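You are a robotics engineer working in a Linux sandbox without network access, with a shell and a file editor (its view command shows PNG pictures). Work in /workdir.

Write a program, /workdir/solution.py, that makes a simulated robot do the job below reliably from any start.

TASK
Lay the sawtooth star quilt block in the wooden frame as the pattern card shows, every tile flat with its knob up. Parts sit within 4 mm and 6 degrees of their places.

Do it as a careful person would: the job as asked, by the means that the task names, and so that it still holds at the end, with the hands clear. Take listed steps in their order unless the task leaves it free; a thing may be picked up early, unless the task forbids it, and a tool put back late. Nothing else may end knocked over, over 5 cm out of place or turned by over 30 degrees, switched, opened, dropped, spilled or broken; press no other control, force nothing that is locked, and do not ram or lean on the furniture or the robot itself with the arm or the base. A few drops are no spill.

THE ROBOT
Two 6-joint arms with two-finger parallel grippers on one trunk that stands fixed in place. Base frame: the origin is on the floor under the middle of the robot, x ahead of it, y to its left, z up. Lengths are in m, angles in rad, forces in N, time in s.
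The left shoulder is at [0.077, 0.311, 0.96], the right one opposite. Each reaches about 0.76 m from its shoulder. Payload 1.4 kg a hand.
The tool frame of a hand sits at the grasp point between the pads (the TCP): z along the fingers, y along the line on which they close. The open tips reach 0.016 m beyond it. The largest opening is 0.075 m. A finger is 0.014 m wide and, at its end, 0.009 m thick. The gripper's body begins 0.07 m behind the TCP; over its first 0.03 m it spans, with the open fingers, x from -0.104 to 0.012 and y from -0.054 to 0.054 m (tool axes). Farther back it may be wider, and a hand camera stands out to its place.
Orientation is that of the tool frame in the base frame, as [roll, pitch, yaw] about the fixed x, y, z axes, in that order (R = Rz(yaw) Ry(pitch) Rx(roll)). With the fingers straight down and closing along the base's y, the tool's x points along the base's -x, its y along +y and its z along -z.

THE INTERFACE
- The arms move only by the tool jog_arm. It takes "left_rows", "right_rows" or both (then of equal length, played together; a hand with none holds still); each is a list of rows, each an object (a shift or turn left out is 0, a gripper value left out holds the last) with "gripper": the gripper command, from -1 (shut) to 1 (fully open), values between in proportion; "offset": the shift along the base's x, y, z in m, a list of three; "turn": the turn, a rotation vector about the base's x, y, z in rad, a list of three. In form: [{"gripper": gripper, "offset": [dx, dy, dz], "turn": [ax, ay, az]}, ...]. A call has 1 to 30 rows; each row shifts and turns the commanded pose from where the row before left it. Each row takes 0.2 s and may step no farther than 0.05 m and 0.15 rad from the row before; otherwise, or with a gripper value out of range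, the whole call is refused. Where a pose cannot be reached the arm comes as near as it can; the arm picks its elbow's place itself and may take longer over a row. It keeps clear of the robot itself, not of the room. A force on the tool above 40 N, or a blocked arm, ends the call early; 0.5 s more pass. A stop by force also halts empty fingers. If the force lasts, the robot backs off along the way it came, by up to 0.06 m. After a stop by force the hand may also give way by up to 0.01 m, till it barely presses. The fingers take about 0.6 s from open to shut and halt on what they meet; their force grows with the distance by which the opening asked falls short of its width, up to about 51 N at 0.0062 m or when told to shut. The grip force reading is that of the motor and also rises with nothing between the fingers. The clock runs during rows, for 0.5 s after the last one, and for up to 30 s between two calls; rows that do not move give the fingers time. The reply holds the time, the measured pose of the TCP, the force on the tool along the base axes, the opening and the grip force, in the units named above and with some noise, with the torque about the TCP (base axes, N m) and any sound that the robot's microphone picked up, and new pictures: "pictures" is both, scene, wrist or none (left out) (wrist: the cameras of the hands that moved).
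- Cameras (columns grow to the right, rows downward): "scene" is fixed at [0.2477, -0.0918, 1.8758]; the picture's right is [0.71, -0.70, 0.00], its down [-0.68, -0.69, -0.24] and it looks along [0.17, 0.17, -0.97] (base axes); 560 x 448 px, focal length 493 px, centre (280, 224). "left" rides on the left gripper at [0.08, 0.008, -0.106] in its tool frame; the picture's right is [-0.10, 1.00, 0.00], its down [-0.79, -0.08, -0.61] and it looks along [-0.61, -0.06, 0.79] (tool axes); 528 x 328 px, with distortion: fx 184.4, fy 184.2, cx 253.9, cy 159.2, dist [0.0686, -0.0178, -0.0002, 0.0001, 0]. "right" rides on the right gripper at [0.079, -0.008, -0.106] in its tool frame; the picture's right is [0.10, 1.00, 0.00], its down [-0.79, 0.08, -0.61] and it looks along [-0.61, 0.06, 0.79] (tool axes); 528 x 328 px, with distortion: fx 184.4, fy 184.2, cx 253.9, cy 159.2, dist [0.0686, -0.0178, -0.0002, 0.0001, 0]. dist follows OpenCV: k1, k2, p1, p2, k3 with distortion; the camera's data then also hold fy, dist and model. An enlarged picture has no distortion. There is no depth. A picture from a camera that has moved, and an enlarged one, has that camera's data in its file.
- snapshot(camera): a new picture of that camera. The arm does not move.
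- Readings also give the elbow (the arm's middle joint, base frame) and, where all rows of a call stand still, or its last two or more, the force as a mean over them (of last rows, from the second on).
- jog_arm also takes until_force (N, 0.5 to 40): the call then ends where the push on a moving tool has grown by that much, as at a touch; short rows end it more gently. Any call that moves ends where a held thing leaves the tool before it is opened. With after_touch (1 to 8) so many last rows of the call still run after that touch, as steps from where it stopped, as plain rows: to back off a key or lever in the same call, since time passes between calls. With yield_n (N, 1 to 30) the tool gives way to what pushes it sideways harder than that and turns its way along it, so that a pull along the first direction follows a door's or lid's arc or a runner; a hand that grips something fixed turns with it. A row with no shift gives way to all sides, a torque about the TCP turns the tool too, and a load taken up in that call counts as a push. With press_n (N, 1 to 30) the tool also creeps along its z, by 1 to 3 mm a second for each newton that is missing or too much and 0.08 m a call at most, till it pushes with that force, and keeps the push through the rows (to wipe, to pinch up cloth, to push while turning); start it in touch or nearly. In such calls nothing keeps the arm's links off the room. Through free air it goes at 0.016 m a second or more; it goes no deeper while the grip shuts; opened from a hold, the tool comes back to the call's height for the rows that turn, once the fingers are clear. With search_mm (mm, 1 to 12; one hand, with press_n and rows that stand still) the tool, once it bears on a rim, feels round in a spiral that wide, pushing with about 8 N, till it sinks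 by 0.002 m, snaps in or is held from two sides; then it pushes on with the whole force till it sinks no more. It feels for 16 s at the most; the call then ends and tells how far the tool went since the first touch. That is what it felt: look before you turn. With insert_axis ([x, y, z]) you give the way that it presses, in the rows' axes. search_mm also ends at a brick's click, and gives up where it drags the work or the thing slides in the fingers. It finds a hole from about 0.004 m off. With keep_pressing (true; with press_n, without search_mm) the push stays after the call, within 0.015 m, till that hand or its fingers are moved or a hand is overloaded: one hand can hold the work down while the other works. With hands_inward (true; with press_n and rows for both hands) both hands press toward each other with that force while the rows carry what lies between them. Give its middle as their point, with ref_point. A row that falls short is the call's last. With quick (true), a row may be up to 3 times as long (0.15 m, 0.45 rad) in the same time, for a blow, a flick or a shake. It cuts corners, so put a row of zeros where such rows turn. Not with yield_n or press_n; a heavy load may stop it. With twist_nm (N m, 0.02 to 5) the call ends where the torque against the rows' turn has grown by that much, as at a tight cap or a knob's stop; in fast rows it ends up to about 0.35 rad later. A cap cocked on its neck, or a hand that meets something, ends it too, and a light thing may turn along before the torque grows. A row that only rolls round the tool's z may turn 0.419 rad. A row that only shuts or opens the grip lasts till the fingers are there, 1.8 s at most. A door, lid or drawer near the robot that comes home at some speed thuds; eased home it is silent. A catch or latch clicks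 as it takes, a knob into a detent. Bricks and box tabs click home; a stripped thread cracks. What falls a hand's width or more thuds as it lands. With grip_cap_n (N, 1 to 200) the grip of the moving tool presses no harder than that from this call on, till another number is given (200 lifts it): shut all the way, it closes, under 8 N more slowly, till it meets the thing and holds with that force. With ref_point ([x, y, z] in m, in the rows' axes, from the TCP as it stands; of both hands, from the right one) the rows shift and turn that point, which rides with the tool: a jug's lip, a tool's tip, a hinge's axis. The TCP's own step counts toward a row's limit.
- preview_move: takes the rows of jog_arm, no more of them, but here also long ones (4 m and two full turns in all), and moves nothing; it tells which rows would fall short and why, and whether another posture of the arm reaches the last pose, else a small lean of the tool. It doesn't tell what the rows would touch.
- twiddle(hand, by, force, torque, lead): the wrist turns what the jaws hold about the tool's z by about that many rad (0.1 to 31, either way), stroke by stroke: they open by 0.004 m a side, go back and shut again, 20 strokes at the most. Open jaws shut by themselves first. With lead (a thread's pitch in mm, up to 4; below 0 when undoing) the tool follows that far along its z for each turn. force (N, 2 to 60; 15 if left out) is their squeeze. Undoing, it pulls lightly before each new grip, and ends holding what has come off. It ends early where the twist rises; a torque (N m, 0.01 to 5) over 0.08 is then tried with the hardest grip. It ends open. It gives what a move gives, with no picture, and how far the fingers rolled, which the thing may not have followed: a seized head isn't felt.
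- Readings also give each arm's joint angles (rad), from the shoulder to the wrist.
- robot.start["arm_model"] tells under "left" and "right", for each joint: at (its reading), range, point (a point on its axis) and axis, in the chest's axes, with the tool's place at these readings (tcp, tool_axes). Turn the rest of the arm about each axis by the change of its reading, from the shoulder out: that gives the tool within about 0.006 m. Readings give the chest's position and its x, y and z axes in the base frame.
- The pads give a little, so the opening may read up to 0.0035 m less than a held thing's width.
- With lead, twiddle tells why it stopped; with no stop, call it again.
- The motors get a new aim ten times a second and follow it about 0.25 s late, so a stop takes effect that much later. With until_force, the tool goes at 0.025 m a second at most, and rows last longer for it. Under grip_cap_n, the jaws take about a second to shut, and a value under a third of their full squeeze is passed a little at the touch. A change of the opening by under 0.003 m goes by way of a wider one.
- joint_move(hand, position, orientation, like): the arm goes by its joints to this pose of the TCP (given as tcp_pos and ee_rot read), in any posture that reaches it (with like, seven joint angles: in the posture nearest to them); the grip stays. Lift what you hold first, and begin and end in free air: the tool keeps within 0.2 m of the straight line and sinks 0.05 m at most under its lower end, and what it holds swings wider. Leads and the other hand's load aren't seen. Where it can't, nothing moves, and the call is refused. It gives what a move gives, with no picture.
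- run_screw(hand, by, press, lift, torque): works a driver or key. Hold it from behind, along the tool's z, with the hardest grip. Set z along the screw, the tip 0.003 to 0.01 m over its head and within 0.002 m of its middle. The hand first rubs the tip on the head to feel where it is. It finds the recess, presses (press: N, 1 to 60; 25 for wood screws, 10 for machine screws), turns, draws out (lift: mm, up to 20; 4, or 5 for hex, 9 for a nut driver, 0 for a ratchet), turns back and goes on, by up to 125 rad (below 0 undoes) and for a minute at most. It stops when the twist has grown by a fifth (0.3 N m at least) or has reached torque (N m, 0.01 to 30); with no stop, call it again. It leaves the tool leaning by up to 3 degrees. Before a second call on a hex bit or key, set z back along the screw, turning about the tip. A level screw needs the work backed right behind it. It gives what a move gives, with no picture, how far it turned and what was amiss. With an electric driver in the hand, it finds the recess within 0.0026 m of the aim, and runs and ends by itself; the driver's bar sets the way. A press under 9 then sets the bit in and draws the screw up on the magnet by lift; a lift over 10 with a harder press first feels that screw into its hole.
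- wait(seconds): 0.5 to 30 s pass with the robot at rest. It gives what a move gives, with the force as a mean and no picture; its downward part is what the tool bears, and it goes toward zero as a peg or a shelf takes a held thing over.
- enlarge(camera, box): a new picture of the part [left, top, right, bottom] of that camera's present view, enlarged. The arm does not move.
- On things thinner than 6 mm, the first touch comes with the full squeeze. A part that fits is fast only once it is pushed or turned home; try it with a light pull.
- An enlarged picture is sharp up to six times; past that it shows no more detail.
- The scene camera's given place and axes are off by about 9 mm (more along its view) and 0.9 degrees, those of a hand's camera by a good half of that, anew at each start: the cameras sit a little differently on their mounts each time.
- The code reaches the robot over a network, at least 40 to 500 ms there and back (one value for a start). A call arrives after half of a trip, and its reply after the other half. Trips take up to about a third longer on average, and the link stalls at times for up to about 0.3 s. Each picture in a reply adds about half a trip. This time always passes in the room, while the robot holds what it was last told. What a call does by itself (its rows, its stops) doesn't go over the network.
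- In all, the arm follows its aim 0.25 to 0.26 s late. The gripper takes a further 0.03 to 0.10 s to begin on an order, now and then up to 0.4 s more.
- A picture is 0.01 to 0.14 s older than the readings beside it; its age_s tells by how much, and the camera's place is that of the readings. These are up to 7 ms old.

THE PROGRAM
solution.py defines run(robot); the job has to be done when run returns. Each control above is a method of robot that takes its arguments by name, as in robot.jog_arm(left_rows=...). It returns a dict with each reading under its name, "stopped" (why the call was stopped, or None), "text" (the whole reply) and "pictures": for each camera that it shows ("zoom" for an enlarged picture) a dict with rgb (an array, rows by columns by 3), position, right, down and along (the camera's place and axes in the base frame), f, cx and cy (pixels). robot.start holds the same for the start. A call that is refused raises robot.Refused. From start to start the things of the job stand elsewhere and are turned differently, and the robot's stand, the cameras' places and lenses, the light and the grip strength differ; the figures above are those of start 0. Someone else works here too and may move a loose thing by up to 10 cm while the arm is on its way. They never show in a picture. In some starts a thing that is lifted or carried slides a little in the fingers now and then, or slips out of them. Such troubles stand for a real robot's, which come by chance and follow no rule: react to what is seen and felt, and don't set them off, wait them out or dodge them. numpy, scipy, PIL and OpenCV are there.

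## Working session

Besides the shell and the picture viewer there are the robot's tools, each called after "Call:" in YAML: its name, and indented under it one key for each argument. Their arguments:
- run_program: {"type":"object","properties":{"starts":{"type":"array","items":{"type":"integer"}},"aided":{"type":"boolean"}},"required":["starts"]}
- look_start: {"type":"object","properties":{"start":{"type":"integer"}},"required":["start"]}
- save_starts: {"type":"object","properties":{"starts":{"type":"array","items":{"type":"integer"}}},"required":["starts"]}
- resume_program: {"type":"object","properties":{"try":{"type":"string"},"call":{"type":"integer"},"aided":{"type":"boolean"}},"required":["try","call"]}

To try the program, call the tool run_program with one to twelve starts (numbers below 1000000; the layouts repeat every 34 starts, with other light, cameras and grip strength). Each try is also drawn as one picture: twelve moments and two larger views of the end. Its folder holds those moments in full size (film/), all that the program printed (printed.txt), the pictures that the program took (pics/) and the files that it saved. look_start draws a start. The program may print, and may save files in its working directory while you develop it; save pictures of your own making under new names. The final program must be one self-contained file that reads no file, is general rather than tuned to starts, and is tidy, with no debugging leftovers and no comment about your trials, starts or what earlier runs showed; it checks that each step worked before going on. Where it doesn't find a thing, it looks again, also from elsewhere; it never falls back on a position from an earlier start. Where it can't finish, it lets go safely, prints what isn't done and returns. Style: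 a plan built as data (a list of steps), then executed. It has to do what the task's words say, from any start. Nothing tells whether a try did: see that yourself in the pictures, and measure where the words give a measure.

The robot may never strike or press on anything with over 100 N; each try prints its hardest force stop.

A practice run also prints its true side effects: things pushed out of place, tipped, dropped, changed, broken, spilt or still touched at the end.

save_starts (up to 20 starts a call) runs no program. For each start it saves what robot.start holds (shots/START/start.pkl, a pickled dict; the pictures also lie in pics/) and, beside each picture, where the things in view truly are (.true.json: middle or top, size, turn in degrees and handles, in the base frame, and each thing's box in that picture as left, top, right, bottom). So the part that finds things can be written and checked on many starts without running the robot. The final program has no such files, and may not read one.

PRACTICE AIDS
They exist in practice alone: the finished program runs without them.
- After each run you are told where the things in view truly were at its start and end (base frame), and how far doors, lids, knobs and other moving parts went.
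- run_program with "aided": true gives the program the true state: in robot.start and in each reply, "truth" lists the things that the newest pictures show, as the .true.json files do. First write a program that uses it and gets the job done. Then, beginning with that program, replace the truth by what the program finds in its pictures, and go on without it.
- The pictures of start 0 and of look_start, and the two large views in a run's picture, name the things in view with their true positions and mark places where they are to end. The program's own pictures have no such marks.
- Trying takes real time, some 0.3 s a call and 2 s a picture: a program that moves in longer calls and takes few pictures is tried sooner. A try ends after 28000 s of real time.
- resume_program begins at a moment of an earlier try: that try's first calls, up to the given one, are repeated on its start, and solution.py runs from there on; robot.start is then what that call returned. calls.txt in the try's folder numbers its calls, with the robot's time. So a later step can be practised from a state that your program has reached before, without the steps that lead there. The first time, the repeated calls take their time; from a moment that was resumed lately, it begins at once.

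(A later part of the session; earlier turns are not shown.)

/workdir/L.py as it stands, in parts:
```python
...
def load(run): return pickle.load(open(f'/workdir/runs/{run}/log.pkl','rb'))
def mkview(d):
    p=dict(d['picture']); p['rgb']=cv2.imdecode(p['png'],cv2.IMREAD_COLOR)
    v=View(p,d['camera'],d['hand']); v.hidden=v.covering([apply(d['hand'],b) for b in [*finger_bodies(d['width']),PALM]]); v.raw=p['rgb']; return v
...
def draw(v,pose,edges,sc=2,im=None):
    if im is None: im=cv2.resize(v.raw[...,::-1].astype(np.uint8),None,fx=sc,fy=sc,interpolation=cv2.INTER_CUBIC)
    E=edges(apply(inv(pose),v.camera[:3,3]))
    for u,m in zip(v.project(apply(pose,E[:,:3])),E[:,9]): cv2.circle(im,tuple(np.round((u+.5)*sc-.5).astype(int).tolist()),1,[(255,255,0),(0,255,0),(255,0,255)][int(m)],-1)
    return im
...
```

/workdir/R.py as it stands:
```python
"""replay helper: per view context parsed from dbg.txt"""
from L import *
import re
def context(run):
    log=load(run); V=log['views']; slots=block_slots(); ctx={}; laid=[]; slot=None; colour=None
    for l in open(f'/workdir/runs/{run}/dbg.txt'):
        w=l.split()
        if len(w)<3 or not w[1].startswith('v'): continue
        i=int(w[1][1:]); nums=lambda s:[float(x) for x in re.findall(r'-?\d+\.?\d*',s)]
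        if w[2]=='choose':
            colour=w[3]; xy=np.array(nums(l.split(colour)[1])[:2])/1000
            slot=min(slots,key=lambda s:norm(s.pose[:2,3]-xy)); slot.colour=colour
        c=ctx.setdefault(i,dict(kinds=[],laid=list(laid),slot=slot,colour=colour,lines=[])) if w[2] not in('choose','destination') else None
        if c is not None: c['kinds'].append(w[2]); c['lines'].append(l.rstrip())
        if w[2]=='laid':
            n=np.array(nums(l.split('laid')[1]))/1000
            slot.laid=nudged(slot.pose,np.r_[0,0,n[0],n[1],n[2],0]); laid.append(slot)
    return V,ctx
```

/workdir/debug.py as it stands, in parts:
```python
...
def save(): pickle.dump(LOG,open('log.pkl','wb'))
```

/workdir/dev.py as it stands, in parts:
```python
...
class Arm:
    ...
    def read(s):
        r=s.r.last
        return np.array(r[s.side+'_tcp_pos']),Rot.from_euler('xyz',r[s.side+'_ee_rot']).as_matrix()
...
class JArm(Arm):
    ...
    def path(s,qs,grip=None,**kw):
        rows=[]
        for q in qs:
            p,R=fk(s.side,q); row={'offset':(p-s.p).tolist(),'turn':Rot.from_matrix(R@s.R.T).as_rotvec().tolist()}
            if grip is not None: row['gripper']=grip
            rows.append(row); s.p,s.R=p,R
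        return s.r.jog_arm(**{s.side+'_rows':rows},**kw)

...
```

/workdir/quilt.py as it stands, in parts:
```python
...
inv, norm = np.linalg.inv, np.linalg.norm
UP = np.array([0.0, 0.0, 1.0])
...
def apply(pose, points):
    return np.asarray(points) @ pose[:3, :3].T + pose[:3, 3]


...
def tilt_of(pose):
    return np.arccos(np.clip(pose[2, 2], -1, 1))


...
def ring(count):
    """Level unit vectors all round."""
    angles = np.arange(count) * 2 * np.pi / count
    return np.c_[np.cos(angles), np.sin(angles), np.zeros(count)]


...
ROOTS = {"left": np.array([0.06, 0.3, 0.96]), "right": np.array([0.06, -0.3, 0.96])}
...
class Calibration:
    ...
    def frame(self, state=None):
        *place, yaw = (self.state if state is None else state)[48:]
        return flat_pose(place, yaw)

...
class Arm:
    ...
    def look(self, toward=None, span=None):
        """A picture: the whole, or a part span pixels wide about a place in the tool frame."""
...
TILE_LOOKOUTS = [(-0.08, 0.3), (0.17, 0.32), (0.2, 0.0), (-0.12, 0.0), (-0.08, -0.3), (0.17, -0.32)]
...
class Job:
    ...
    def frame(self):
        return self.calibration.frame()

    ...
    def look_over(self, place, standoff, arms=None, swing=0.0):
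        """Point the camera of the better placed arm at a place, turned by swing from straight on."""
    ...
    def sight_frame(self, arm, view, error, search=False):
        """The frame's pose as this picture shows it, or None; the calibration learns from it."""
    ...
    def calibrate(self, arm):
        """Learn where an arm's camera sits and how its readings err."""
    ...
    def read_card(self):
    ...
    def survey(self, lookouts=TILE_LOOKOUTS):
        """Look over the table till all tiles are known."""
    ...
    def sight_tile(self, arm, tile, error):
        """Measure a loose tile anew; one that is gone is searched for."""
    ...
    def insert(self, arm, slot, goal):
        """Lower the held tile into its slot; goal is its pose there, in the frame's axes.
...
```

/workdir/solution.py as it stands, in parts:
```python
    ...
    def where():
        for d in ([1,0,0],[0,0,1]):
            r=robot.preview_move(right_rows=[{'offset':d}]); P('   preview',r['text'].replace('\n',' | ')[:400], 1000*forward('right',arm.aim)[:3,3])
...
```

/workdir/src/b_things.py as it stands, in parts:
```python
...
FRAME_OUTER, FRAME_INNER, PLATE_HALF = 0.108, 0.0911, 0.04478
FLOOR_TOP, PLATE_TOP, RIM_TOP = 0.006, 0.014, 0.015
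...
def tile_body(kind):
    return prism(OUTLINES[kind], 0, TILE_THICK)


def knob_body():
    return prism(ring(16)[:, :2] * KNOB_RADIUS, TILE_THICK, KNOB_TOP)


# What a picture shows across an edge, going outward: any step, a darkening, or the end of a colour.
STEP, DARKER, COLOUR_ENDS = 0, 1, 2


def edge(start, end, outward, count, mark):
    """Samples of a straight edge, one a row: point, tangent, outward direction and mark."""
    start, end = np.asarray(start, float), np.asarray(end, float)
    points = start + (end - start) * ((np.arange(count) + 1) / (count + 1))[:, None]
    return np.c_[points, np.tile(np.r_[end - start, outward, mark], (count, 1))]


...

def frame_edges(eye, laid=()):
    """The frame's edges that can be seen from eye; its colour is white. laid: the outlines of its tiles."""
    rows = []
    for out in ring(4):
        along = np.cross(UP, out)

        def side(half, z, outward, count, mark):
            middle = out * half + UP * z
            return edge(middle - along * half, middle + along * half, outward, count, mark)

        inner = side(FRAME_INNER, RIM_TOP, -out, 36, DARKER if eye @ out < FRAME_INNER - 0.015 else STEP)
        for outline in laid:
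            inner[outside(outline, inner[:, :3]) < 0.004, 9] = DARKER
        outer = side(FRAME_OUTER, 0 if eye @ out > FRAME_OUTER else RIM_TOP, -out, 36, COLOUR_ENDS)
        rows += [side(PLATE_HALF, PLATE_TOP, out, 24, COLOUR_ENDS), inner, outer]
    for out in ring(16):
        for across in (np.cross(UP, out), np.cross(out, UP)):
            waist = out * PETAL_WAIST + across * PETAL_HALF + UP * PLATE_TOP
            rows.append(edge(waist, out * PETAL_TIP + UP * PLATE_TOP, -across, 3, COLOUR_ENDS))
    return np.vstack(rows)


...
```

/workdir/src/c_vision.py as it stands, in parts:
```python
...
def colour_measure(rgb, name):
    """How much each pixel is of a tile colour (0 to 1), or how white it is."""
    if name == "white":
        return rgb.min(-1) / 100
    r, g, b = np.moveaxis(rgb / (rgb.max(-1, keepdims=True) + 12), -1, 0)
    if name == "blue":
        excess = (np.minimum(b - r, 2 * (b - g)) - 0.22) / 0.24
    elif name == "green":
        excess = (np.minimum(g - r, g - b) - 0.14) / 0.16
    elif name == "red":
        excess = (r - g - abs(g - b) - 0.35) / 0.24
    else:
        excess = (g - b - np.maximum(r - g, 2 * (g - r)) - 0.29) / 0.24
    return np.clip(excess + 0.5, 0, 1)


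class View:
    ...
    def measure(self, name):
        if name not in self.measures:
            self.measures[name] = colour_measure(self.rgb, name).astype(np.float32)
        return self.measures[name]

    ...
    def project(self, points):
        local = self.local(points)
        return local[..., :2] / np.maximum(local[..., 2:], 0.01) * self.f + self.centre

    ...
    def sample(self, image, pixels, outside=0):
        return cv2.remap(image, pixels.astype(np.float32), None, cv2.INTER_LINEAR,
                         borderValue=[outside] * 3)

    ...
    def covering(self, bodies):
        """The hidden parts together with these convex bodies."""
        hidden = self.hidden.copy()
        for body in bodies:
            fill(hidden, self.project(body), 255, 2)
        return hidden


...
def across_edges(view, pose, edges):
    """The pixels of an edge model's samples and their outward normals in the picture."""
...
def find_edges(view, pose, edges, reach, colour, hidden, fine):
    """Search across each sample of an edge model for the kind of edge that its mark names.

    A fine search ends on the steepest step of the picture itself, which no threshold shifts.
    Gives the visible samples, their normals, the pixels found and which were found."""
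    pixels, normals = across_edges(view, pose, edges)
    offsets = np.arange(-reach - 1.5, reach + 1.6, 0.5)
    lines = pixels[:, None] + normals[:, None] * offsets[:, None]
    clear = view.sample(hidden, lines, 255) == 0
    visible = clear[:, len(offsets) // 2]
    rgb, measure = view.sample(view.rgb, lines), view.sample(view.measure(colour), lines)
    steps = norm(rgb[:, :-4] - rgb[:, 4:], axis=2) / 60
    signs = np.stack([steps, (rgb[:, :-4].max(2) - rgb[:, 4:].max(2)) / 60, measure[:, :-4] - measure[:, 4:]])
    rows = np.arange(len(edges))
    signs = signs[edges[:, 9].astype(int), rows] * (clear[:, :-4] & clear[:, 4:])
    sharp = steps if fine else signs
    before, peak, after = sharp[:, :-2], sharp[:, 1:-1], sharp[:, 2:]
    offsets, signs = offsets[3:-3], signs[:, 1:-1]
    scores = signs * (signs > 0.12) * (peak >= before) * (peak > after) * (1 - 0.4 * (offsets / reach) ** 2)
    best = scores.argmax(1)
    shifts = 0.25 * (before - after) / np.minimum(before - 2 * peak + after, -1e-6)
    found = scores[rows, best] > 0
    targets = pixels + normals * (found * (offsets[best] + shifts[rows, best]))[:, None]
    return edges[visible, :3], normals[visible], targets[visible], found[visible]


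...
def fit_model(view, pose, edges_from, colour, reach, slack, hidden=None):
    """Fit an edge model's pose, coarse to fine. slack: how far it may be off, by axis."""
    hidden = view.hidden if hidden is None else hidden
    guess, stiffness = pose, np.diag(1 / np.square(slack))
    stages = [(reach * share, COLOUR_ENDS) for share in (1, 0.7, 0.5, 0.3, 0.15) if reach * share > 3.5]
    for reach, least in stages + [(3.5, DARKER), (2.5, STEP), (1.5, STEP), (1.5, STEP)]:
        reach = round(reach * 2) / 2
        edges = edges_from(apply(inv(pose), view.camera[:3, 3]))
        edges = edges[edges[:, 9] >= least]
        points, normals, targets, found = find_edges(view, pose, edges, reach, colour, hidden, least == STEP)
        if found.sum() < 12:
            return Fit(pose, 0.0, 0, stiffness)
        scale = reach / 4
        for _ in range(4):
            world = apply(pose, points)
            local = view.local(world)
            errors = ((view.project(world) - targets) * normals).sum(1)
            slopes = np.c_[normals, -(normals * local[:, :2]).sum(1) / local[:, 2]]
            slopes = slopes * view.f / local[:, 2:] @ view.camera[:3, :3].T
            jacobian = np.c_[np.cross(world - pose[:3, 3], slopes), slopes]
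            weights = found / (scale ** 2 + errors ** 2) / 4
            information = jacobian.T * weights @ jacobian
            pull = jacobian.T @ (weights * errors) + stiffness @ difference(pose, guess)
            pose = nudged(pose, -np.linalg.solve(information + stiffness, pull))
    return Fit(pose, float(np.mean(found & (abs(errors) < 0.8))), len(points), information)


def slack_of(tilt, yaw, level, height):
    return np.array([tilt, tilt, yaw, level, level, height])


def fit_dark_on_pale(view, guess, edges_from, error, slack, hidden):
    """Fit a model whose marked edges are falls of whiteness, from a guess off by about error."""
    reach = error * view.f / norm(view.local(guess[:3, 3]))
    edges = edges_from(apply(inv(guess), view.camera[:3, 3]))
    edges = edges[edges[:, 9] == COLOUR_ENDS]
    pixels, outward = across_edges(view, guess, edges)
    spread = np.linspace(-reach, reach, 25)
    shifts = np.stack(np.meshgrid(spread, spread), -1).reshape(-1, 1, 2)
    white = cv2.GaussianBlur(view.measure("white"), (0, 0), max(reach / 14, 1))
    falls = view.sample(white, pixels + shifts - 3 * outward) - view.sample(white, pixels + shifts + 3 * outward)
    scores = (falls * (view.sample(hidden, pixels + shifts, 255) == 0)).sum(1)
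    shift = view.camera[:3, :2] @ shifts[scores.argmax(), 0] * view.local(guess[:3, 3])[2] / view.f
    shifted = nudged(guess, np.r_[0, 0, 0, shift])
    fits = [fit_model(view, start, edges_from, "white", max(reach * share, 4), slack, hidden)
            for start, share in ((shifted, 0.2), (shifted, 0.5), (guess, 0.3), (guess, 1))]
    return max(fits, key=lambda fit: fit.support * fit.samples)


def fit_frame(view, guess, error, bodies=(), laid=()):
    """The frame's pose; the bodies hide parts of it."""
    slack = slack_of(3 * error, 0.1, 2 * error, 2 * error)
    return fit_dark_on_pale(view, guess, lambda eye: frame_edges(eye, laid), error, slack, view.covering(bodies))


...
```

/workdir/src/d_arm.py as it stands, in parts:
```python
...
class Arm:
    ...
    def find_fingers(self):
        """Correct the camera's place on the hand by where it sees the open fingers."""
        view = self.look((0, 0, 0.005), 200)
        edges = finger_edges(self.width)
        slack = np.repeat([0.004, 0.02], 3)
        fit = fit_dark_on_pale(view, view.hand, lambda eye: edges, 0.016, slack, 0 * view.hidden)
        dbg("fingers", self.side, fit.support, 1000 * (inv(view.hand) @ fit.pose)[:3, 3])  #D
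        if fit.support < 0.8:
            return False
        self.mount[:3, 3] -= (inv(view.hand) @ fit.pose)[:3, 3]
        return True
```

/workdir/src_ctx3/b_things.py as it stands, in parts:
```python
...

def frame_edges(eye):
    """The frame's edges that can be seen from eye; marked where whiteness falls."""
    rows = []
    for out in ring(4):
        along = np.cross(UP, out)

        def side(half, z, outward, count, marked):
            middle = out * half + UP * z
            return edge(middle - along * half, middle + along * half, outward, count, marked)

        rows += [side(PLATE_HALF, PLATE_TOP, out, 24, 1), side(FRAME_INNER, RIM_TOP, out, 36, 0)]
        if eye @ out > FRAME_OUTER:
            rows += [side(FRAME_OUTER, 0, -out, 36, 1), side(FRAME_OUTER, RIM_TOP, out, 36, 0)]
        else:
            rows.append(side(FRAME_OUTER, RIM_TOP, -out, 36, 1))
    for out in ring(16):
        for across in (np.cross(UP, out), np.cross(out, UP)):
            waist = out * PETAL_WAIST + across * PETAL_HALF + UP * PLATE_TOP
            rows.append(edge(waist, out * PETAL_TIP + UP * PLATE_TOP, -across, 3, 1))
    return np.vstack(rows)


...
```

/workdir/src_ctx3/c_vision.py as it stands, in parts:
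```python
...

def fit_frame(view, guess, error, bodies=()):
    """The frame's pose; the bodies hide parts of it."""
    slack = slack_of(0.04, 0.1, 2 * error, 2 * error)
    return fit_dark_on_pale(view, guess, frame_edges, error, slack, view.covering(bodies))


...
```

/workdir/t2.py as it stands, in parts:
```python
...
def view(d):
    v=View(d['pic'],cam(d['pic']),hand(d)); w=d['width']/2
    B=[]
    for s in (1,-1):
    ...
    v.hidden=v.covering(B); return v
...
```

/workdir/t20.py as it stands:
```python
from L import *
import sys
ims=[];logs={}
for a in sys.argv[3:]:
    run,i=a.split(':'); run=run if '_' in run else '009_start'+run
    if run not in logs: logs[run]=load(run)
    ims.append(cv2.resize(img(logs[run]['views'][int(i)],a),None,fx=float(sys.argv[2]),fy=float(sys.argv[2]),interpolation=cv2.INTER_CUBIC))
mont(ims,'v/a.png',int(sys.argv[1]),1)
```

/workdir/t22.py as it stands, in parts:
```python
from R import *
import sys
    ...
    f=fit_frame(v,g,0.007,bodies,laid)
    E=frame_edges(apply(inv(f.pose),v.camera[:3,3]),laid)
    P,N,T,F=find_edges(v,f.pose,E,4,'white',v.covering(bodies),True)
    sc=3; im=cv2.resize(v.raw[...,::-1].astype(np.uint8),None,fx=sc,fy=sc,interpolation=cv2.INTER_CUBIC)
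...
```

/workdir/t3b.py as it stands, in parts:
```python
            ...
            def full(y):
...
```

View /workdir/v/a.png

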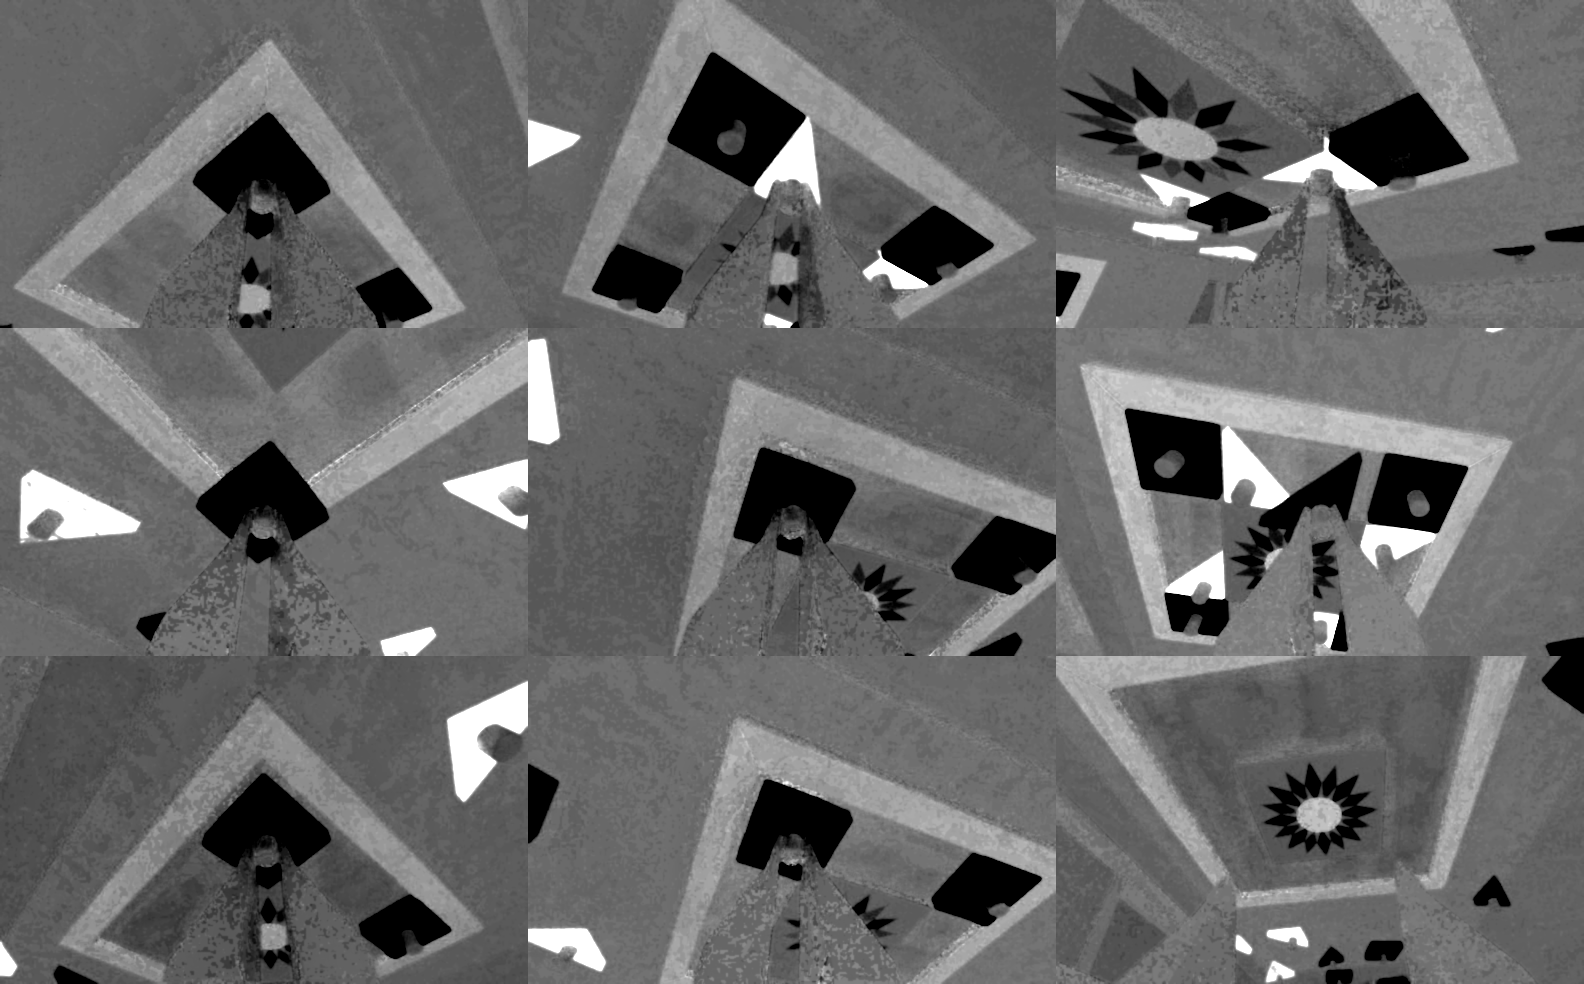

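```bash
cd /workdir; python3 - <<'E'
p='src/b_things.py'; s=open(p).read()
s=s.replace('''# What a picture shows across an edge, going outward: any step, a darkening, or the end of a colour.
STEP, DARKER, COLOUR_ENDS = 0, 1, 2
''','''# What a picture shows across an edge, going outward: any step, the first step after a plain face,
# a darkening, the end of a colour, or the same but good for a rough fit only.
STEP, FACE_ENDS, DARKER, COLOUR_ENDS, ROUGH = range(5)
''')
a=s.index('def frame_edges'); b=s.index('    for out in ring(16):')
s=s[:a]+'''def frame_edges(eye):
    """The frame's edges that can be seen from eye; its colour is "pale"."""
    rows = []
    for out in ring(4):
        along = np.cross(UP, out)

        def side(half, z, outward, count, mark):
            middle = out * half + UP * z
            return edge(middle - along * half, middle + along * half, outward, count, mark)

        rows.append(side(PLATE_HALF, PLATE_TOP, out, 24, COLOUR_ENDS))
        for half, wall in ((FRAME_INNER, -out), (FRAME_OUTER, out)):
            wall_seen = (eye - half * out) @ wall > 0
            rows += [side(half, RIM_TOP, wall, 36, FACE_ENDS),
                     side(half, FLOOR_TOP if wall_seen else RIM_TOP, -wall, 36, ROUGH)]
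'''+s[b:]
open(p,'w').write(s)

p='src/c_vision.py'; s=open(p).read()
s=s.replace('''    """How much each pixel is of a tile colour (0 to 1), or how white it is."""
    if name == "white":
        return rgb.min(-1) / 100
''','''    """How much each pixel is of a tile colour (0 to 1), or how white, or pale: white and not brown."""
    if name == "white":
        return rgb.min(-1) / 100
    if name == "pale":
        return rgb.min(-1) / 100 - np.clip(rgb @ [16, -32, 16] / (rgb.sum(-1) + 30), 0, 0.7)
''')
a=s.index('    signs = np.stack([steps'); b=s.index('    shifts = 0.25')
s=s[:a]+'''    darker, fall = (rgb[:, :-4].max(2) - rgb[:, 4:].max(2)) / 60, measure[:, :-4] - measure[:, 4:]
    rows, marks = np.arange(len(edges)), edges[:, 9].astype(int)
    signs = np.stack([steps, steps, darker, fall, fall])[marks, rows] * (clear[:, :-4] & clear[:, 4:])
    sharp = steps if fine else signs
    before, peak, after = sharp[:, :-2], sharp[:, 1:-1], sharp[:, 2:]
    offsets, signs = offsets[3:-3], signs[:, 1:-1]
    peaks = (peak >= before) & (peak > after) & (signs > np.maximum(0.3 * signs.max(1, keepdims=True), 0.12))
    scores = peaks * np.where(marks[:, None] == FACE_ENDS, reach + 1 - offsets, signs * (1 - 0.4 * (offsets / reach) ** 2))
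    best = scores.argmax(1)
'''+s[b:]
s=s.replace('''    stages = [(reach * share, COLOUR_ENDS) for share in (1, 0.7, 0.5, 0.3, 0.15) if reach * share > 3.5]
    for reach, least in stages + [(3.5, DARKER), (2.5, STEP), (1.5, STEP), (1.5, STEP)]:
''','''    stages = [(reach * share, False) for share in (1, 0.7, 0.5, 0.3, 0.15) if reach * share > 3.5]
    for reach, fine in stages + [(3.5, False), (3.5, True), (2.5, True), (1.5, True), (1.5, True)]:
''')
s=s.replace('''        edges = edges[edges[:, 9] >= least]
        points, normals, targets, found = find_edges(view, pose, edges, reach, colour, hidden, least == STEP)
''','''        edges = edges[edges[:, 9] <= COLOUR_ENDS if fine else edges[:, 9] >= COLOUR_ENDS]
        points, normals, targets, found = find_edges(view, pose, edges, reach, colour, hidden, fine)
''')
s=s.replace('''def fit_dark_on_pale(view, guess, edges_from, error, slack, hidden):
    """Fit a model whose marked edges are falls of whiteness, from a guess off by about error."""''','''def fit_from_afar(view, guess, edges_from, colour, error, slack, hidden):
    """Fit a model from a guess that is off by about error, trying several starts."""''')
s=s.replace("    edges = edges[edges[:, 9] == COLOUR_ENDS]\n    pixels, outward","    edges = edges[edges[:, 9] >= COLOUR_ENDS]\n    pixels, outward")
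s=s.replace('''    white = cv2.GaussianBlur(view.measure("white"), (0, 0), max(reach / 14, 1))
    falls = view.sample(white, pixels + shifts - 3 * outward) - view.sample(white, pixels + shifts + 3 * outward)''','''    soft = cv2.GaussianBlur(view.measure(colour), (0, 0), max(reach / 14, 1))
    falls = view.sample(soft, pixels + shifts - 3 * outward) - view.sample(soft, pixels + shifts + 3 * outward)''')
s=s.replace('''edges_from, "white", max(reach * share, 4), slack, hidden)
            for start, share in ((shifted, 0.2), (shifted, 0.5), (guess, 0.3), (guess, 1))]''','''edges_from, colour, max(reach * share, 4), slack, hidden)
            for start, share in ((shifted, 0.2), (shifted, 0.5), (guess, 0.3))]''')
s=s.replace("def fit_frame(view, guess, error, bodies=(), laid=()):","def fit_frame(view, guess, error, bodies=()):")
s=s.replace("fit_dark_on_pale(view, guess, lambda eye: frame_edges(eye, laid), error,",'fit_from_afar(view, guess, frame_edges, "pale", error,')
open(p,'w').write(s)
p='src/d_arm.py'; s=open(p).read()
s=s.replace("fit_dark_on_pale(view, view.hand, lambda eye: edges, 0.016",'fit_from_afar(view, view.hand, lambda eye: edges, "white", 0.016')
open(p,'w').write(s)
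E
python3 build.py
sed -i 's/\[(255,255,0),(0,255,0),(255,0,255)\]/[(255,255,0),(255,255,0),(0,255,0),(255,0,255),(0,0,255)]/' L.py
sed -i 's/f=fit_frame(v,g,0.007,bodies,.*/f=fit_frame(v,g,0.007,bodies)/' t21.py t22.py
sed -i "s/E=frame_edges(apply(inv(f.pose),v.camera\[:3,3\]),laid)/E=frame_edges(apply(inv(f.pose),v.camera[:3,3])); E=E[E[:,9]<4]/; s/4,'white'/3,'pale'/" t22.py
export OMP_NUM_THREADS=1 OPENBLAS_NUM_THREADS=1
(python3 t21.py 009_start0 009_start5 009_start9 > o1.txt & python3 t21.py 009_start3 009_start7 > o2.txt; wait); cat o1.txt o2.txt; python3 t22.py 0:66 7:199
```

```text
009_start0 234 old [0.52 0.6  0.71 0.77] new [0.7  0.75 0.79 0.87] t 0.38706750962393166
42:0.70 45:0.74 47:0.71 50:0.74 188:0.74 190:0.73 207:0.74 216:0.75 218:0.75 299:0.75 300:0.74
009_start5 99 old [0.6  0.83 0.88 0.89] new [0.56 0.93 0.96 0.98] t 0.36522987160606063
47:0.56 50:0.64
009_start9 153 old [0.74 0.82 0.88 0.96] new [0.78 0.81 0.88 0.96] t 0.3506366699281046

009_start3 179 old [0.63 0.7  0.77 0.85] new [0.65 0.75 0.82 0.89] t 0.3960718359497207
49:0.65 50:0.75 75:0.74 76:0.70 77:0.74 78:0.69 79:0.68 119:0.74 122:0.74 124:0.75
009_start7 184 old [0.59 0.67 0.75 0.87] new [0.67 0.69 0.77 0.89] t 0.3737732896304347
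70:0.67 96:0.71 97:0.73 98:0.73 99:0.68 100:0.69 101:0.72 102:0.72 103:0.69 104:0.72 105:0.72 106:0.69 169:0.75 191:0.72 192:0.75 193:0.74 194:0.70 196:0.69 197:0.72 198:0.73 199:0.70 200:0.73 201:0.69 202:0.73 203:0.72 204:0.69 205:0.70 206:0.69 209:0.74 211:0.73 212:0.72 213:0.73 214:0.69 215:0.71 216:0.73 217:0.74 218:0.75 219:0.72 220:0.70 221:0.71 222:0.73 223:0.69
```

View /workdir/v/a.png

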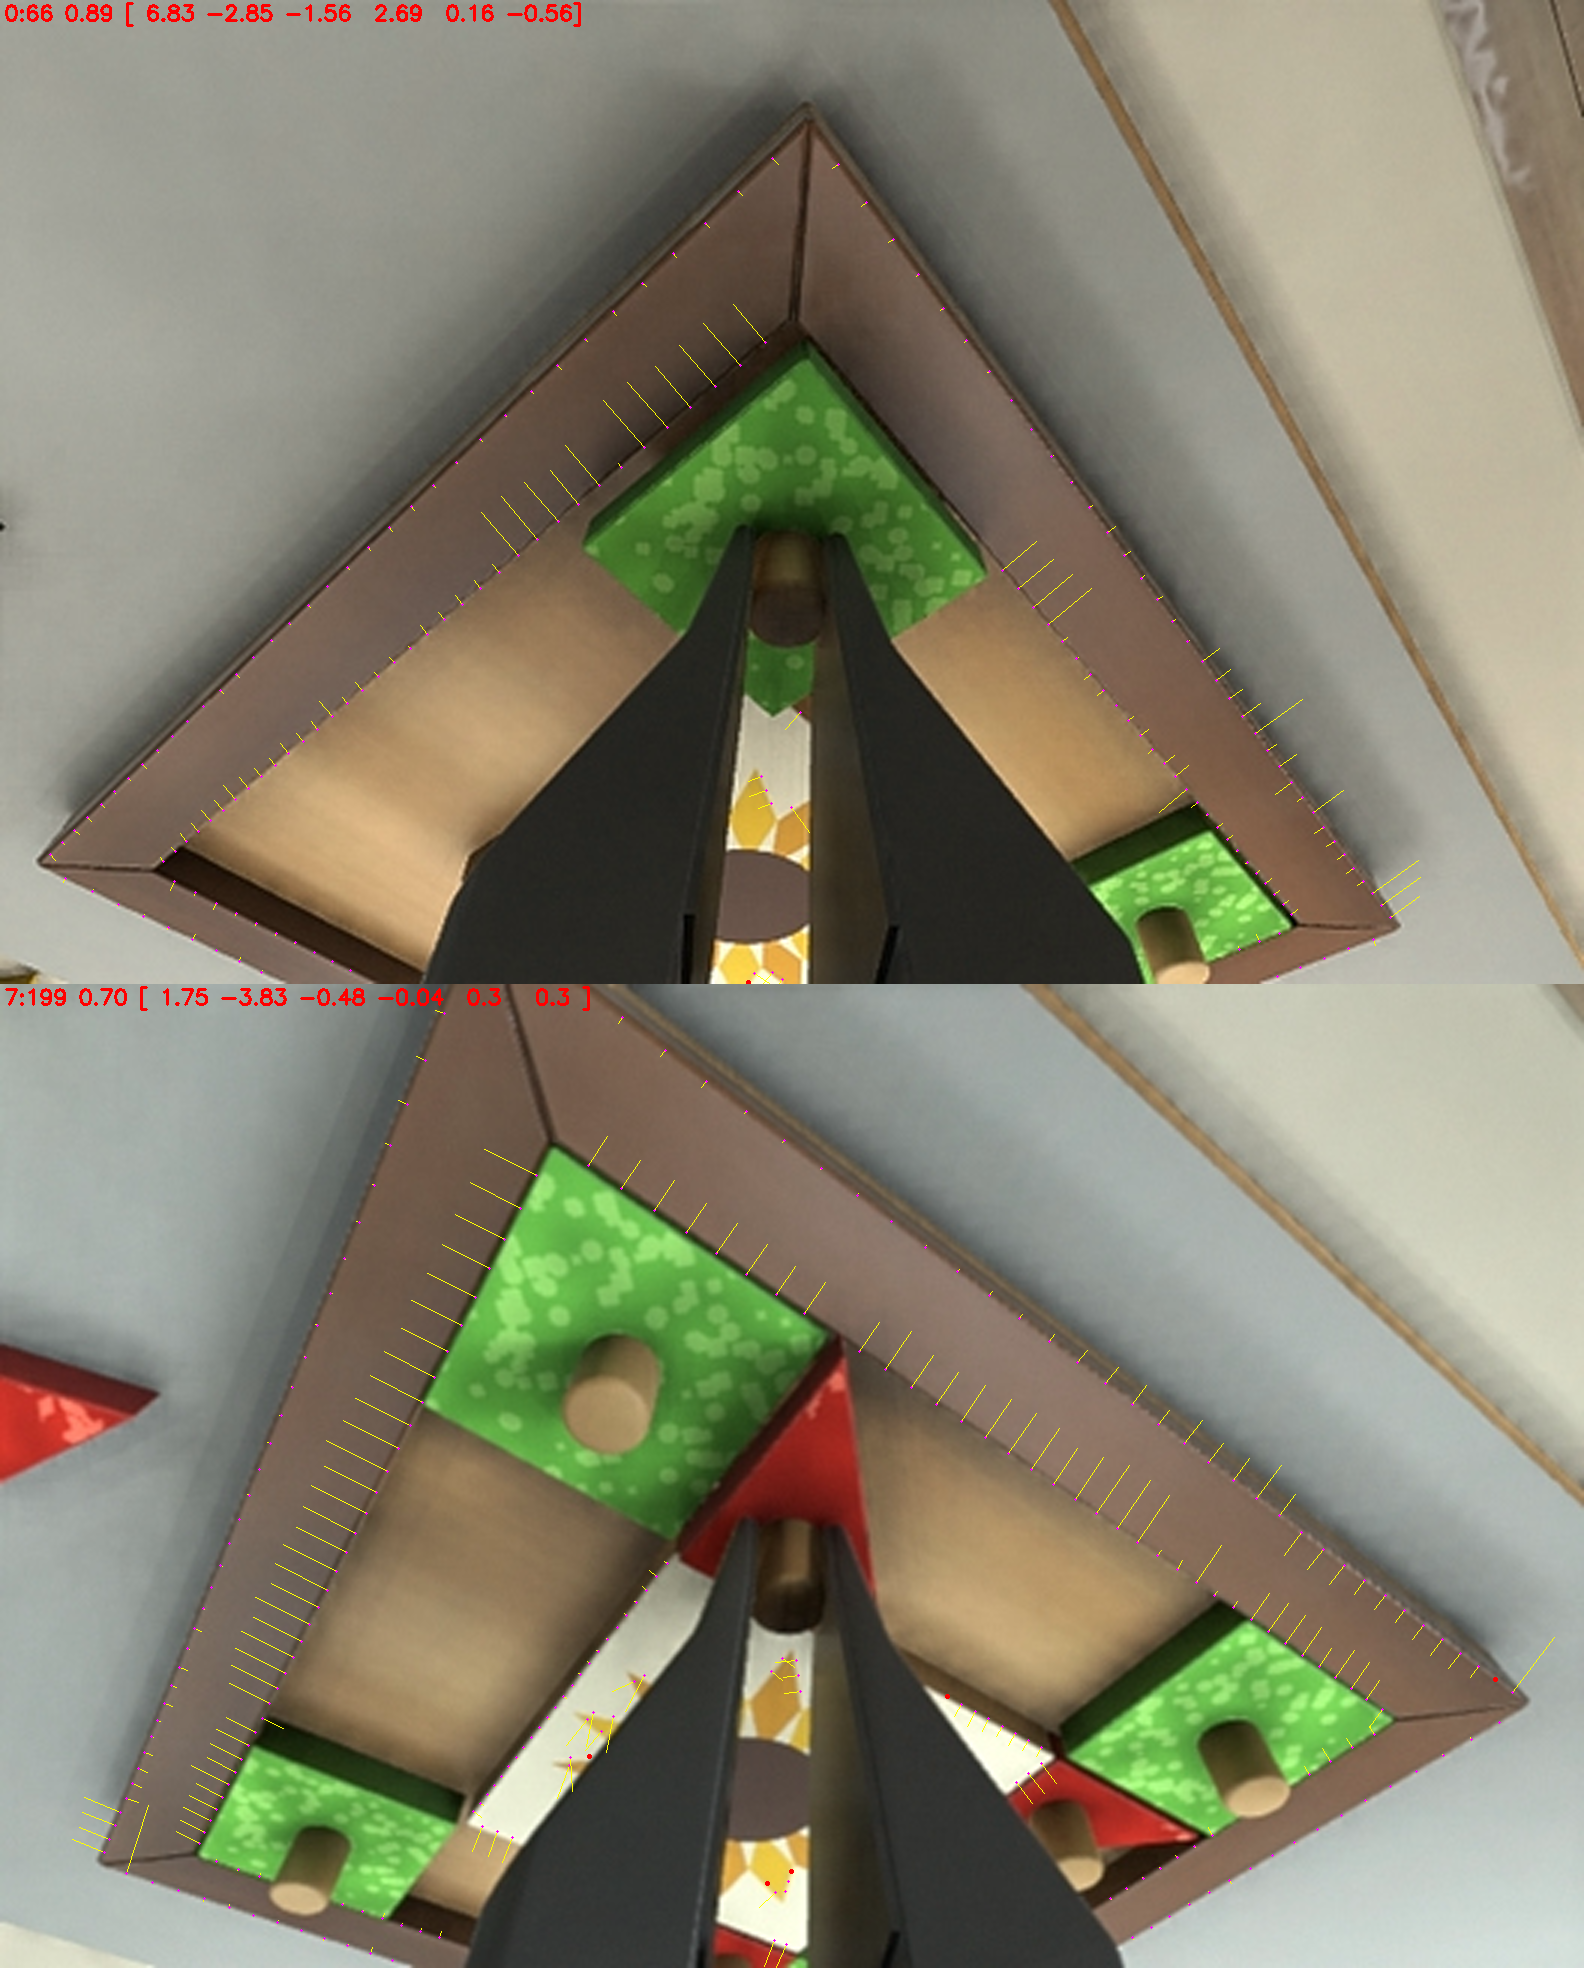

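```bash
cd /workdir; cat > t24.py <<'E'
from R import *
import sys
rows=[]
for s in (0,3,5,7,9):
    run=f'009_start{s}'; V,ctx=context(run); ff=pickle.load(open(f'ff_{run}.pkl','rb'))
    for i,old,sup,n,pose,info in ff[::2]:
        c=ctx[i]; d=V[i]; v=mkview(d); g=pose
        bodies=[apply(g@s.laid,knob_body()) for s in c['laid']]
        if d['grip'] is not None: bodies.append(apply(d['hand']@d['grip'],tile_body(KIND_OF[c['colour']])))
        hid=v.covering(bodies)
        f=fit_model(v,pose,lambda eye:(lambda E:E[E[:,9]==COLOUR_ENDS])(frame_edges(eye)),'pale',2,slack_of(0.01,0.1,0.01,0.01),hid)
        if f.samples<130 or f.support<0.9: continue
        eye=apply(inv(f.pose),v.camera[:3,3]); E=frame_edges(eye); E=E[E[:,9]==FACE_ENDS]
        px,_=across_edges(v,f.pose,E); vis=v.sample(hid,px[None],255)[0]==0
        P,N,T,F=find_edges(v,f.pose,E,4,'pale',hid,True); E=E[vis]
        if len(E)!=len(P): continue
        U=v.project(apply(f.pose,P)); r=((T-U)*N).sum(1)
        sc=((v.project(apply(f.pose,P+E[:,6:9]*0.001))-U)*N).sum(1)
        ray=eye-P; dist=norm(ray,axis=1); fac=np.arctan2((ray*E[:,6:9]).sum(1),ray[:,2])
        inner=abs(P[:,:2]).max(1)<0.1; 
        inner=((P*E[:,6:9]).sum(1)<0)
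        rows.append(np.c_[np.full(len(P),s),inner,np.degrees(fac),sc,r,dist][F])
R=np.vstack(rows); np.save('rim.npy',R)
for inner in (1,0):
    print('inner' if inner else 'outer')
    for lo in range(-75,75,15):
        m=(R[:,1]==inner)&(R[:,2]>=lo)&(R[:,2]<lo+15)&(R[:,5]<0.2)
        if m.sum()>30: print(lo,m.sum(),'px/mm %.2f'%np.median(R[m,3]),'px',np.percentile(R[m,4],[16,50,84]),'by start',np.array([np.median(R[m&(R[:,0]==s),4]) if (m&(R[:,0]==s)).sum()>5 else np.nan for s in (0,3,5,7,9)]))
E
OMP_NUM_THREADS=1 python3 t24.py
```

```text
inner
-45 45 px/mm 2.82 px [-2.78 -2.33 -0.45] by start [  nan -2.33   nan   nan   nan]
-30 577 px/mm 2.56 px [-2.95 -1.56 -0.89] by start [  nan -1.49   nan -2.48 -1.06]
-15 2012 px/mm 2.19 px [-2.71 -2.43 -1.31] by start [-2.32 -2.31 -2.54 -1.47   nan]
0 495 px/mm 2.09 px [-2.18 -1.49 -1.02] by start [-1.37 -1.53   nan -1.59 -0.77]
15 58 px/mm 1.68 px [-0.42  0.24  0.45] by start [ 0.2  -0.22  0.25   nan   nan]
30 488 px/mm 1.45 px [-0.51  0.07  1.43] by start [ 0.03  0.11   nan  0.04 -0.04]
45 183 px/mm 1.16 px [-0.15  0.86  1.72] by start [-0.04  0.92   nan  0.96   nan]
60 36 px/mm 1.01 px [0.39 1.   2.61] by start [nan  1. nan nan nan]
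outer
-75 145 px/mm 0.85 px [-1.63 -1.33 -1.09] by start [  nan -1.34   nan -1.18   nan]
-60 250 px/mm 1.13 px [-1.34 -0.89 -0.65] by start [-1.22 -0.86   nan -0.86   nan]
-45 665 px/mm 1.42 px [-1.05 -0.4  -0.02] by start [-0.39 -0.45 -0.03 -0.45 -1.1 ]
-30 76 px/mm 1.74 px [0.16 0.41 0.79] by start [0.51  nan  nan  nan 0.26]
-15 645 px/mm 2.26 px [-0.68 -0.36  0.82] by start [-0.15  0.52   nan -0.48   nan]
0 1688 px/mm 2.35 px [-0.31  0.34  1.51] by start [ 0.5   0.33  0.34 -0.26  0.42]
15 238 px/mm 2.63 px [-0.09  1.19  1.86] by start [ nan  nan  nan 1.69 0.69]
```

```bash
cd /workdir; cat > solution.py <<'E'
import sys; sys.path.insert(0,'/workdir')
from quilt import *
def zooms(arm,points,tag):
    for p in points:
        toward=apply(inv(arm.hand),p); loc=apply(inv(arm.mount),toward)
        if loc[2]>0.03 and abs(loc[0]/loc[2])<1.25 and abs(loc[1]/loc[2])<0.75:
            arm.look(toward,88); dbg('zoom',tag)
def run(robot):
    job=Job(robot); arm=job.arms[1]
    job.calibrate(arm); job.read_card()
    for standoff,swing in((0.07,0.7),(0.07,-0.8)):
        job.look_over(job.frame[:3,3],standoff,[arm],swing)
        F=job.sight_frame(arm,arm.look(),0.02)
        pts=[apply(F,p) for o in ring(4) for p in ((o+np.cross(UP,o))*0.098+UP*0.015,(o+np.cross(UP,o))*0.04+UP*0.014,o*0.098+UP*0.015)]
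        zooms(arm,pts,'frame')
    job.survey(TILE_LOOKOUTS[3:5])
    for colour in('green','red','blue'):
        tiles=[t for t in job.tiles if t.colour==colour]
        if not tiles: continue
        tile=min(tiles,key=lambda t:abs(norm(t.pose[:2,3]-ROOTS['right'][:2])-0.4)+tilt_of(t.pose))
        for swing in(0,1.3,-1.3):
            job.look_over(tile.pose[:3,3],0.075,[arm],swing)
            job.sight_tile(arm,tile,0.01)
            pts=[apply(tile.pose,UP*0.008)] if colour!='blue' else [apply(tile.pose,(x,0,0.008)) for x in(-0.025,0.025)]
            zooms(arm,pts,colour)
    save()
E
```

```text
(no output)
```

Call:
run_program:
  starts: [0,7]

```text
start 0: the program ran to its end; ended at 137 s after 82 calls; force stops 0; side effects: none; picture: runs/012_start0/film.png
truly, at the start (base frame, m): quilt block frame middle [0.42, 0.06, 0.755], turned -90.0 degrees; square tile middle [0.402, 0.397, 0.76], turned 10.0 degrees; square tile middle [0.395, -0.123, 0.76], turned -106.0 degrees; square tile middle [0.652, 0.231, 0.752], turned 115.0 degrees; square tile middle [0.678, -0.104, 0.752], turned -46.0 degrees; large triangle tile middle [0.588, 0.434, 0.754], turned -72.0 degrees; large triangle tile middle [0.315, -0.288, 0.759], turned -79.0 degrees; large triangle tile middle [0.532, 0.246, 0.76], turned -107.0 degrees; large triangle tile middle [0.567, -0.236, 0.76], turned -93.0 degrees; small triangle tile middle [0.309, 0.403, 0.76], turned -18.0 degrees; small triangle tile middle [0.643, -0.014, 0.752], turned 152.0 degrees; small triangle tile middle [0.406, 0.311, 0.76], turned 2.0 degrees; small triangle tile middle [0.496, -0.199, 0.76], turned -58.0 degrees; small triangle tile middle [0.485, -0.108, 0.76], turned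 -175.0 degrees; small triangle tile middle [0.647, 0.337, 0.752], turned -71.0 degrees; small triangle tile middle [0.44, -0.327, 0.752], turned -37.0 degrees
truly, at the end (base frame, m): quilt block frame middle [0.42, 0.06, 0.755], turned -90.0 degrees; square tile middle [0.402, 0.397, 0.76], turned 10.0 degrees; square tile middle [0.395, -0.123, 0.76], turned -106.0 degrees; square tile middle [0.652, 0.231, 0.752], turned 115.0 degrees; square tile middle [0.678, -0.104, 0.752], turned -46.0 degrees; large triangle tile middle [0.588, 0.434, 0.754], turned -72.0 degrees; large triangle tile middle [0.315, -0.288, 0.759], turned -79.0 degrees; large triangle tile middle [0.532, 0.246, 0.76], turned -107.0 degrees; large triangle tile middle [0.567, -0.236, 0.76], turned -93.0 degrees; small triangle tile middle [0.309, 0.403, 0.76], turned -18.0 degrees; small triangle tile middle [0.643, -0.014, 0.752], turned 152.0 degrees; small triangle tile middle [0.406, 0.311, 0.76], turned 2.0 degrees; small triangle tile middle [0.496, -0.199, 0.76], turned -58.0 degrees; small triangle tile middle [0.485, -0.108, 0.76], turned -175.0 degrees; small triangle tile middle [0.647, 0.337, 0.752], turned -71.0 degrees; small triangle tile middle [0.44, -0.327, 0.752], turned -37.0 degrees

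start 7: the program ran to its end; ended at 154 s after 81 calls; force stops 0; side effects: none; picture: runs/012_start7/film.png
truly, at the start (base frame, m): quilt block frame middle [0.42, -0.04, 0.755], turned -90.0 degrees; square tile middle [0.298, 0.119, 0.76], turned -116.0 degrees; square tile middle [0.446, -0.286, 0.76], turned -83.0 degrees; square tile middle [0.364, 0.327, 0.756], turned 48.0 degrees; square tile middle [0.652, -0.209, 0.752], turned -128.0 degrees; large triangle tile middle [0.506, 0.236, 0.76], turned 175.0 degrees; large triangle tile middle [0.354, -0.309, 0.76], turned 26.0 degrees; large triangle tile middle [0.524, 0.333, 0.754], turned -104.0 degrees; large triangle tile middle [0.598, -0.373, 0.76], turned -40.0 degrees; small triangle tile middle [0.287, 0.234, 0.76], turned 145.0 degrees; small triangle tile middle [0.342, -0.225, 0.76], turned -101.0 degrees; small triangle tile middle [0.278, 0.314, 0.758], turned 65.0 degrees; small triangle tile middle [0.485, -0.408, 0.752], turned 151.0 degrees; small triangle tile middle [0.27, -0.221, 0.76], turned -53.0 degrees; small triangle tile middle [0.412, 0.13, 0.76], turned 160.0 degrees; small triangle tile middle [0.413, -0.197, 0.76], turned -31.0 degrees
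truly, at the end (base frame, m): quilt block frame middle [0.42, -0.04, 0.755], turned -90.0 degrees; square tile middle [0.298, 0.119, 0.76], turned -116.0 degrees; square tile middle [0.446, -0.286, 0.76], turned -83.0 degrees; square tile middle [0.364, 0.327, 0.756], turned 48.0 degrees; square tile middle [0.652, -0.209, 0.752], turned -128.0 degrees; large triangle tile middle [0.506, 0.236, 0.76], turned 175.0 degrees; large triangle tile middle [0.354, -0.309, 0.76], turned 26.0 degrees; large triangle tile middle [0.524, 0.333, 0.754], turned -104.0 degrees; large triangle tile middle [0.598, -0.373, 0.76], turned -40.0 degrees; small triangle tile middle [0.287, 0.234, 0.76], turned 145.0 degrees; small triangle tile middle [0.342, -0.225, 0.76], turned -101.0 degrees; small triangle tile middle [0.278, 0.314, 0.758], turned 65.0 degrees; small triangle tile middle [0.485, -0.408, 0.752], turned 151.0 degrees; small triangle tile middle [0.27, -0.221, 0.76], turned -53.0 degrees; small triangle tile middle [0.412, 0.13, 0.76], turned 160.0 degrees; small triangle tile middle [0.413, -0.197, 0.76], turned -31.0 degrees
```

```bash
cd /workdir; grep -E "zoom| tile | frame " runs/012_start0/dbg.txt | awk '{printf "%s:%s%s ", $2,$3,($3=="zoom"?"-"$4:"")}'; echo; grep -E "zoom| tile | frame " runs/012_start7/dbg.txt | awk '{printf "%s:%s%s ", $2,$3,($3=="zoom"?"-"$4:"")}'; cat shots/0/pics/000_scene.true.json 2>/dev/null | head -50 | tr -d ' \n'; ls shots | head -3; ls shots/0
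```

```text
v1:frame v2:frame v3:frame v4:frame v7:frame v8:zoom-frame v9:zoom-frame v10:zoom-frame v11:zoom-frame v12:zoom-frame v13:zoom-frame v14:zoom-frame v15:zoom-frame v16:zoom-frame v17:zoom-frame v18:frame v19:zoom-frame v20:zoom-frame v21:zoom-frame v22:zoom-frame v23:zoom-frame v24:zoom-frame v25:zoom-frame v26:zoom-frame v27:zoom-frame v39:tile v40:zoom-green v41:tile v42:zoom-green v43:tile v44:zoom-green v45:tile v46:zoom-red v47:tile v48:zoom-red v49:tile v50:zoom-red v51:tile v52:zoom-blue v53:zoom-blue v54:tile v55:zoom-blue v56:zoom-blue v57:tile v58:zoom-blue v59:zoom-blue 
v1:frame v2:frame v3:frame v4:frame v7:frame v8:zoom-frame v9:zoom-frame v10:zoom-frame v11:zoom-frame v12:zoom-frame v13:zoom-frame v14:zoom-frame v15:zoom-frame v16:zoom-frame v17:frame v18:zoom-frame v19:zoom-frame v20:zoom-frame v21:zoom-frame v22:zoom-frame v23:zoom-frame v24:zoom-frame v25:zoom-frame v26:zoom-frame v41:tile v42:zoom-green v43:tile v44:zoom-green v45:tile v46:zoom-green v47:tile v48:zoom-red v49:tile v50:zoom-red v51:tile v52:zoom-red v53:tile v54:zoom-blue v55:zoom-blue v56:tile v57:zoom-blue v58:zoom-blue v59:tile v60:zoom-blue v61:zoom-blue {"time_s":0.0,"things":[{"name":"quiltblockframe","centre":[0.42,0.06,0.755],"size":[0.216,0.216,0.015],"yaw":-90.0,"tilt":0,"foot_top_z":[0.748,0.763],"box":[227,182,357,309]},{"name":"squaretile","centre":[0.402,0.397,0.76],"size":[0.044,0.044,0.024],"yaw":10.0,"tilt":0,"foot_top_z":[0.748,0.772],"box":[178,142,203,166]},{"name":"squaretile","centre":[0.395,-0.123,0.76],"size":[0.044,0.044,0.024],"yaw":-106.0,"tilt":0,"foot_top_z":[0.748,0.772],"box":[328,294,354,321]},{"name":"squaretile","centre":[0.652,0.231,0.752],"size":[0.044,0.044,0.024],"yaw":115.0,"tilt":0,"foot_top_z":[0.74,0.764],"box":[298,123,320,144]},{"name":"squaretile","centre":[0.678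,-0.104,0.752],"size":[0.044,0.044,0.024],"yaw":-46.0,"tilt":0,"foot_top_z":[0.74,0.764],"box":[406,208,426,227]},{"name":"largetriangletile","centre":[0.588,0.434,0.754],"size":[0.088,0.044,0.024],"yaw":-72.0,"tilt":10,"foot_top_z":[0.734,0.775],"box":[216,91,245,111]},{"name":"largetriangletile","centre":[0.315,-0.288,0.759],"size":[0.088,0.044,0.024],"yaw":-79.0,"tilt":9,"foot_top_z":[0.74,0.778],"box":[349,378,381,407]},{"name":"largetriangletile","centre":[0.532,0.246,0.76],"size":[0.088,0.044,0.024],"yaw":-107.0,"tilt":0,"foot_top_z":[0.748,0.772],"box":[254,149,278,179]},{"name":"largetriangletile","centre":[0.567,-0.236,0.76],"size":[0.088,0.044,0.024],"yaw":-93.0,"tilt":0,"foot_top_z":[0.748,0.772],"box":[408,281,436,310]},{"name":"smalltriangletile","centre":[0.309,0.403,0.76],"size":[0.044,0.044,0.024],"yaw":-18.0,"tilt":25,"foot_top_z":[0.74,0.78],"box":[150,169,167,189]},{"name":"smalltriangletile","centre":[0.643,-0.014,0.752],"size":[0.044,0.044,0.024],"yaw":152.0,"tilt":0,"foot_top_z":[0.74,0.764],"box":[374,191,391,213]},{"name":"smalltriangletile","centre":[0.406,0.311,0.76],"size":[0.044,0.044,0.024],"yaw":2.0,"tilt":0,"foot_top_z":[0.748,0.772],"box":[203,165,216,188]},{"name":"smalltriangletile","centre":[0.496,-0.199,0.76],"size":[0.044,0.044,0.024],"yaw":-58.0,"tilt":0,"foot_top_z":[0.748,0.772],"box":[384,288,407,307]},{"name":"smalltriangletile","centre":[0.485,-0.108,0.76],"size":[0.044,0.044,0.024],"yaw":-175.0,"tilt":0,"foot_top_z":[0.748,0.772],"box":[350,274,376,288]},{"name":"smalltriangletile","centre":[0.647,0.337,0.752],"size":[0.044,0.044,0.024],"yaw":-71.0,"tilt":0,"foot_top_z":[0.74,0.764],"box":[274,97,289,118]},{"name":"smalltriangletile","centre":[0.44,-0.327,0.752],"size":[0.044,0.044,0.024],"yaw":-37.0,"tilt":0,"foot_top_z":[0.74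,0.764],"box":[410,347,433,367]}]}0
1
10
pics
start.pkl
```

```bash
cd /workdir; python3 t20.py 3 1 012_start0:8 012_start0:9 012_start0:10 012_start0:11 012_start0:14 012_start0:16 012_start0:40 012_start0:46 012_start0:48 012_start0:52 012_start7:44 012_start7:50
```

```text
(no output)
```

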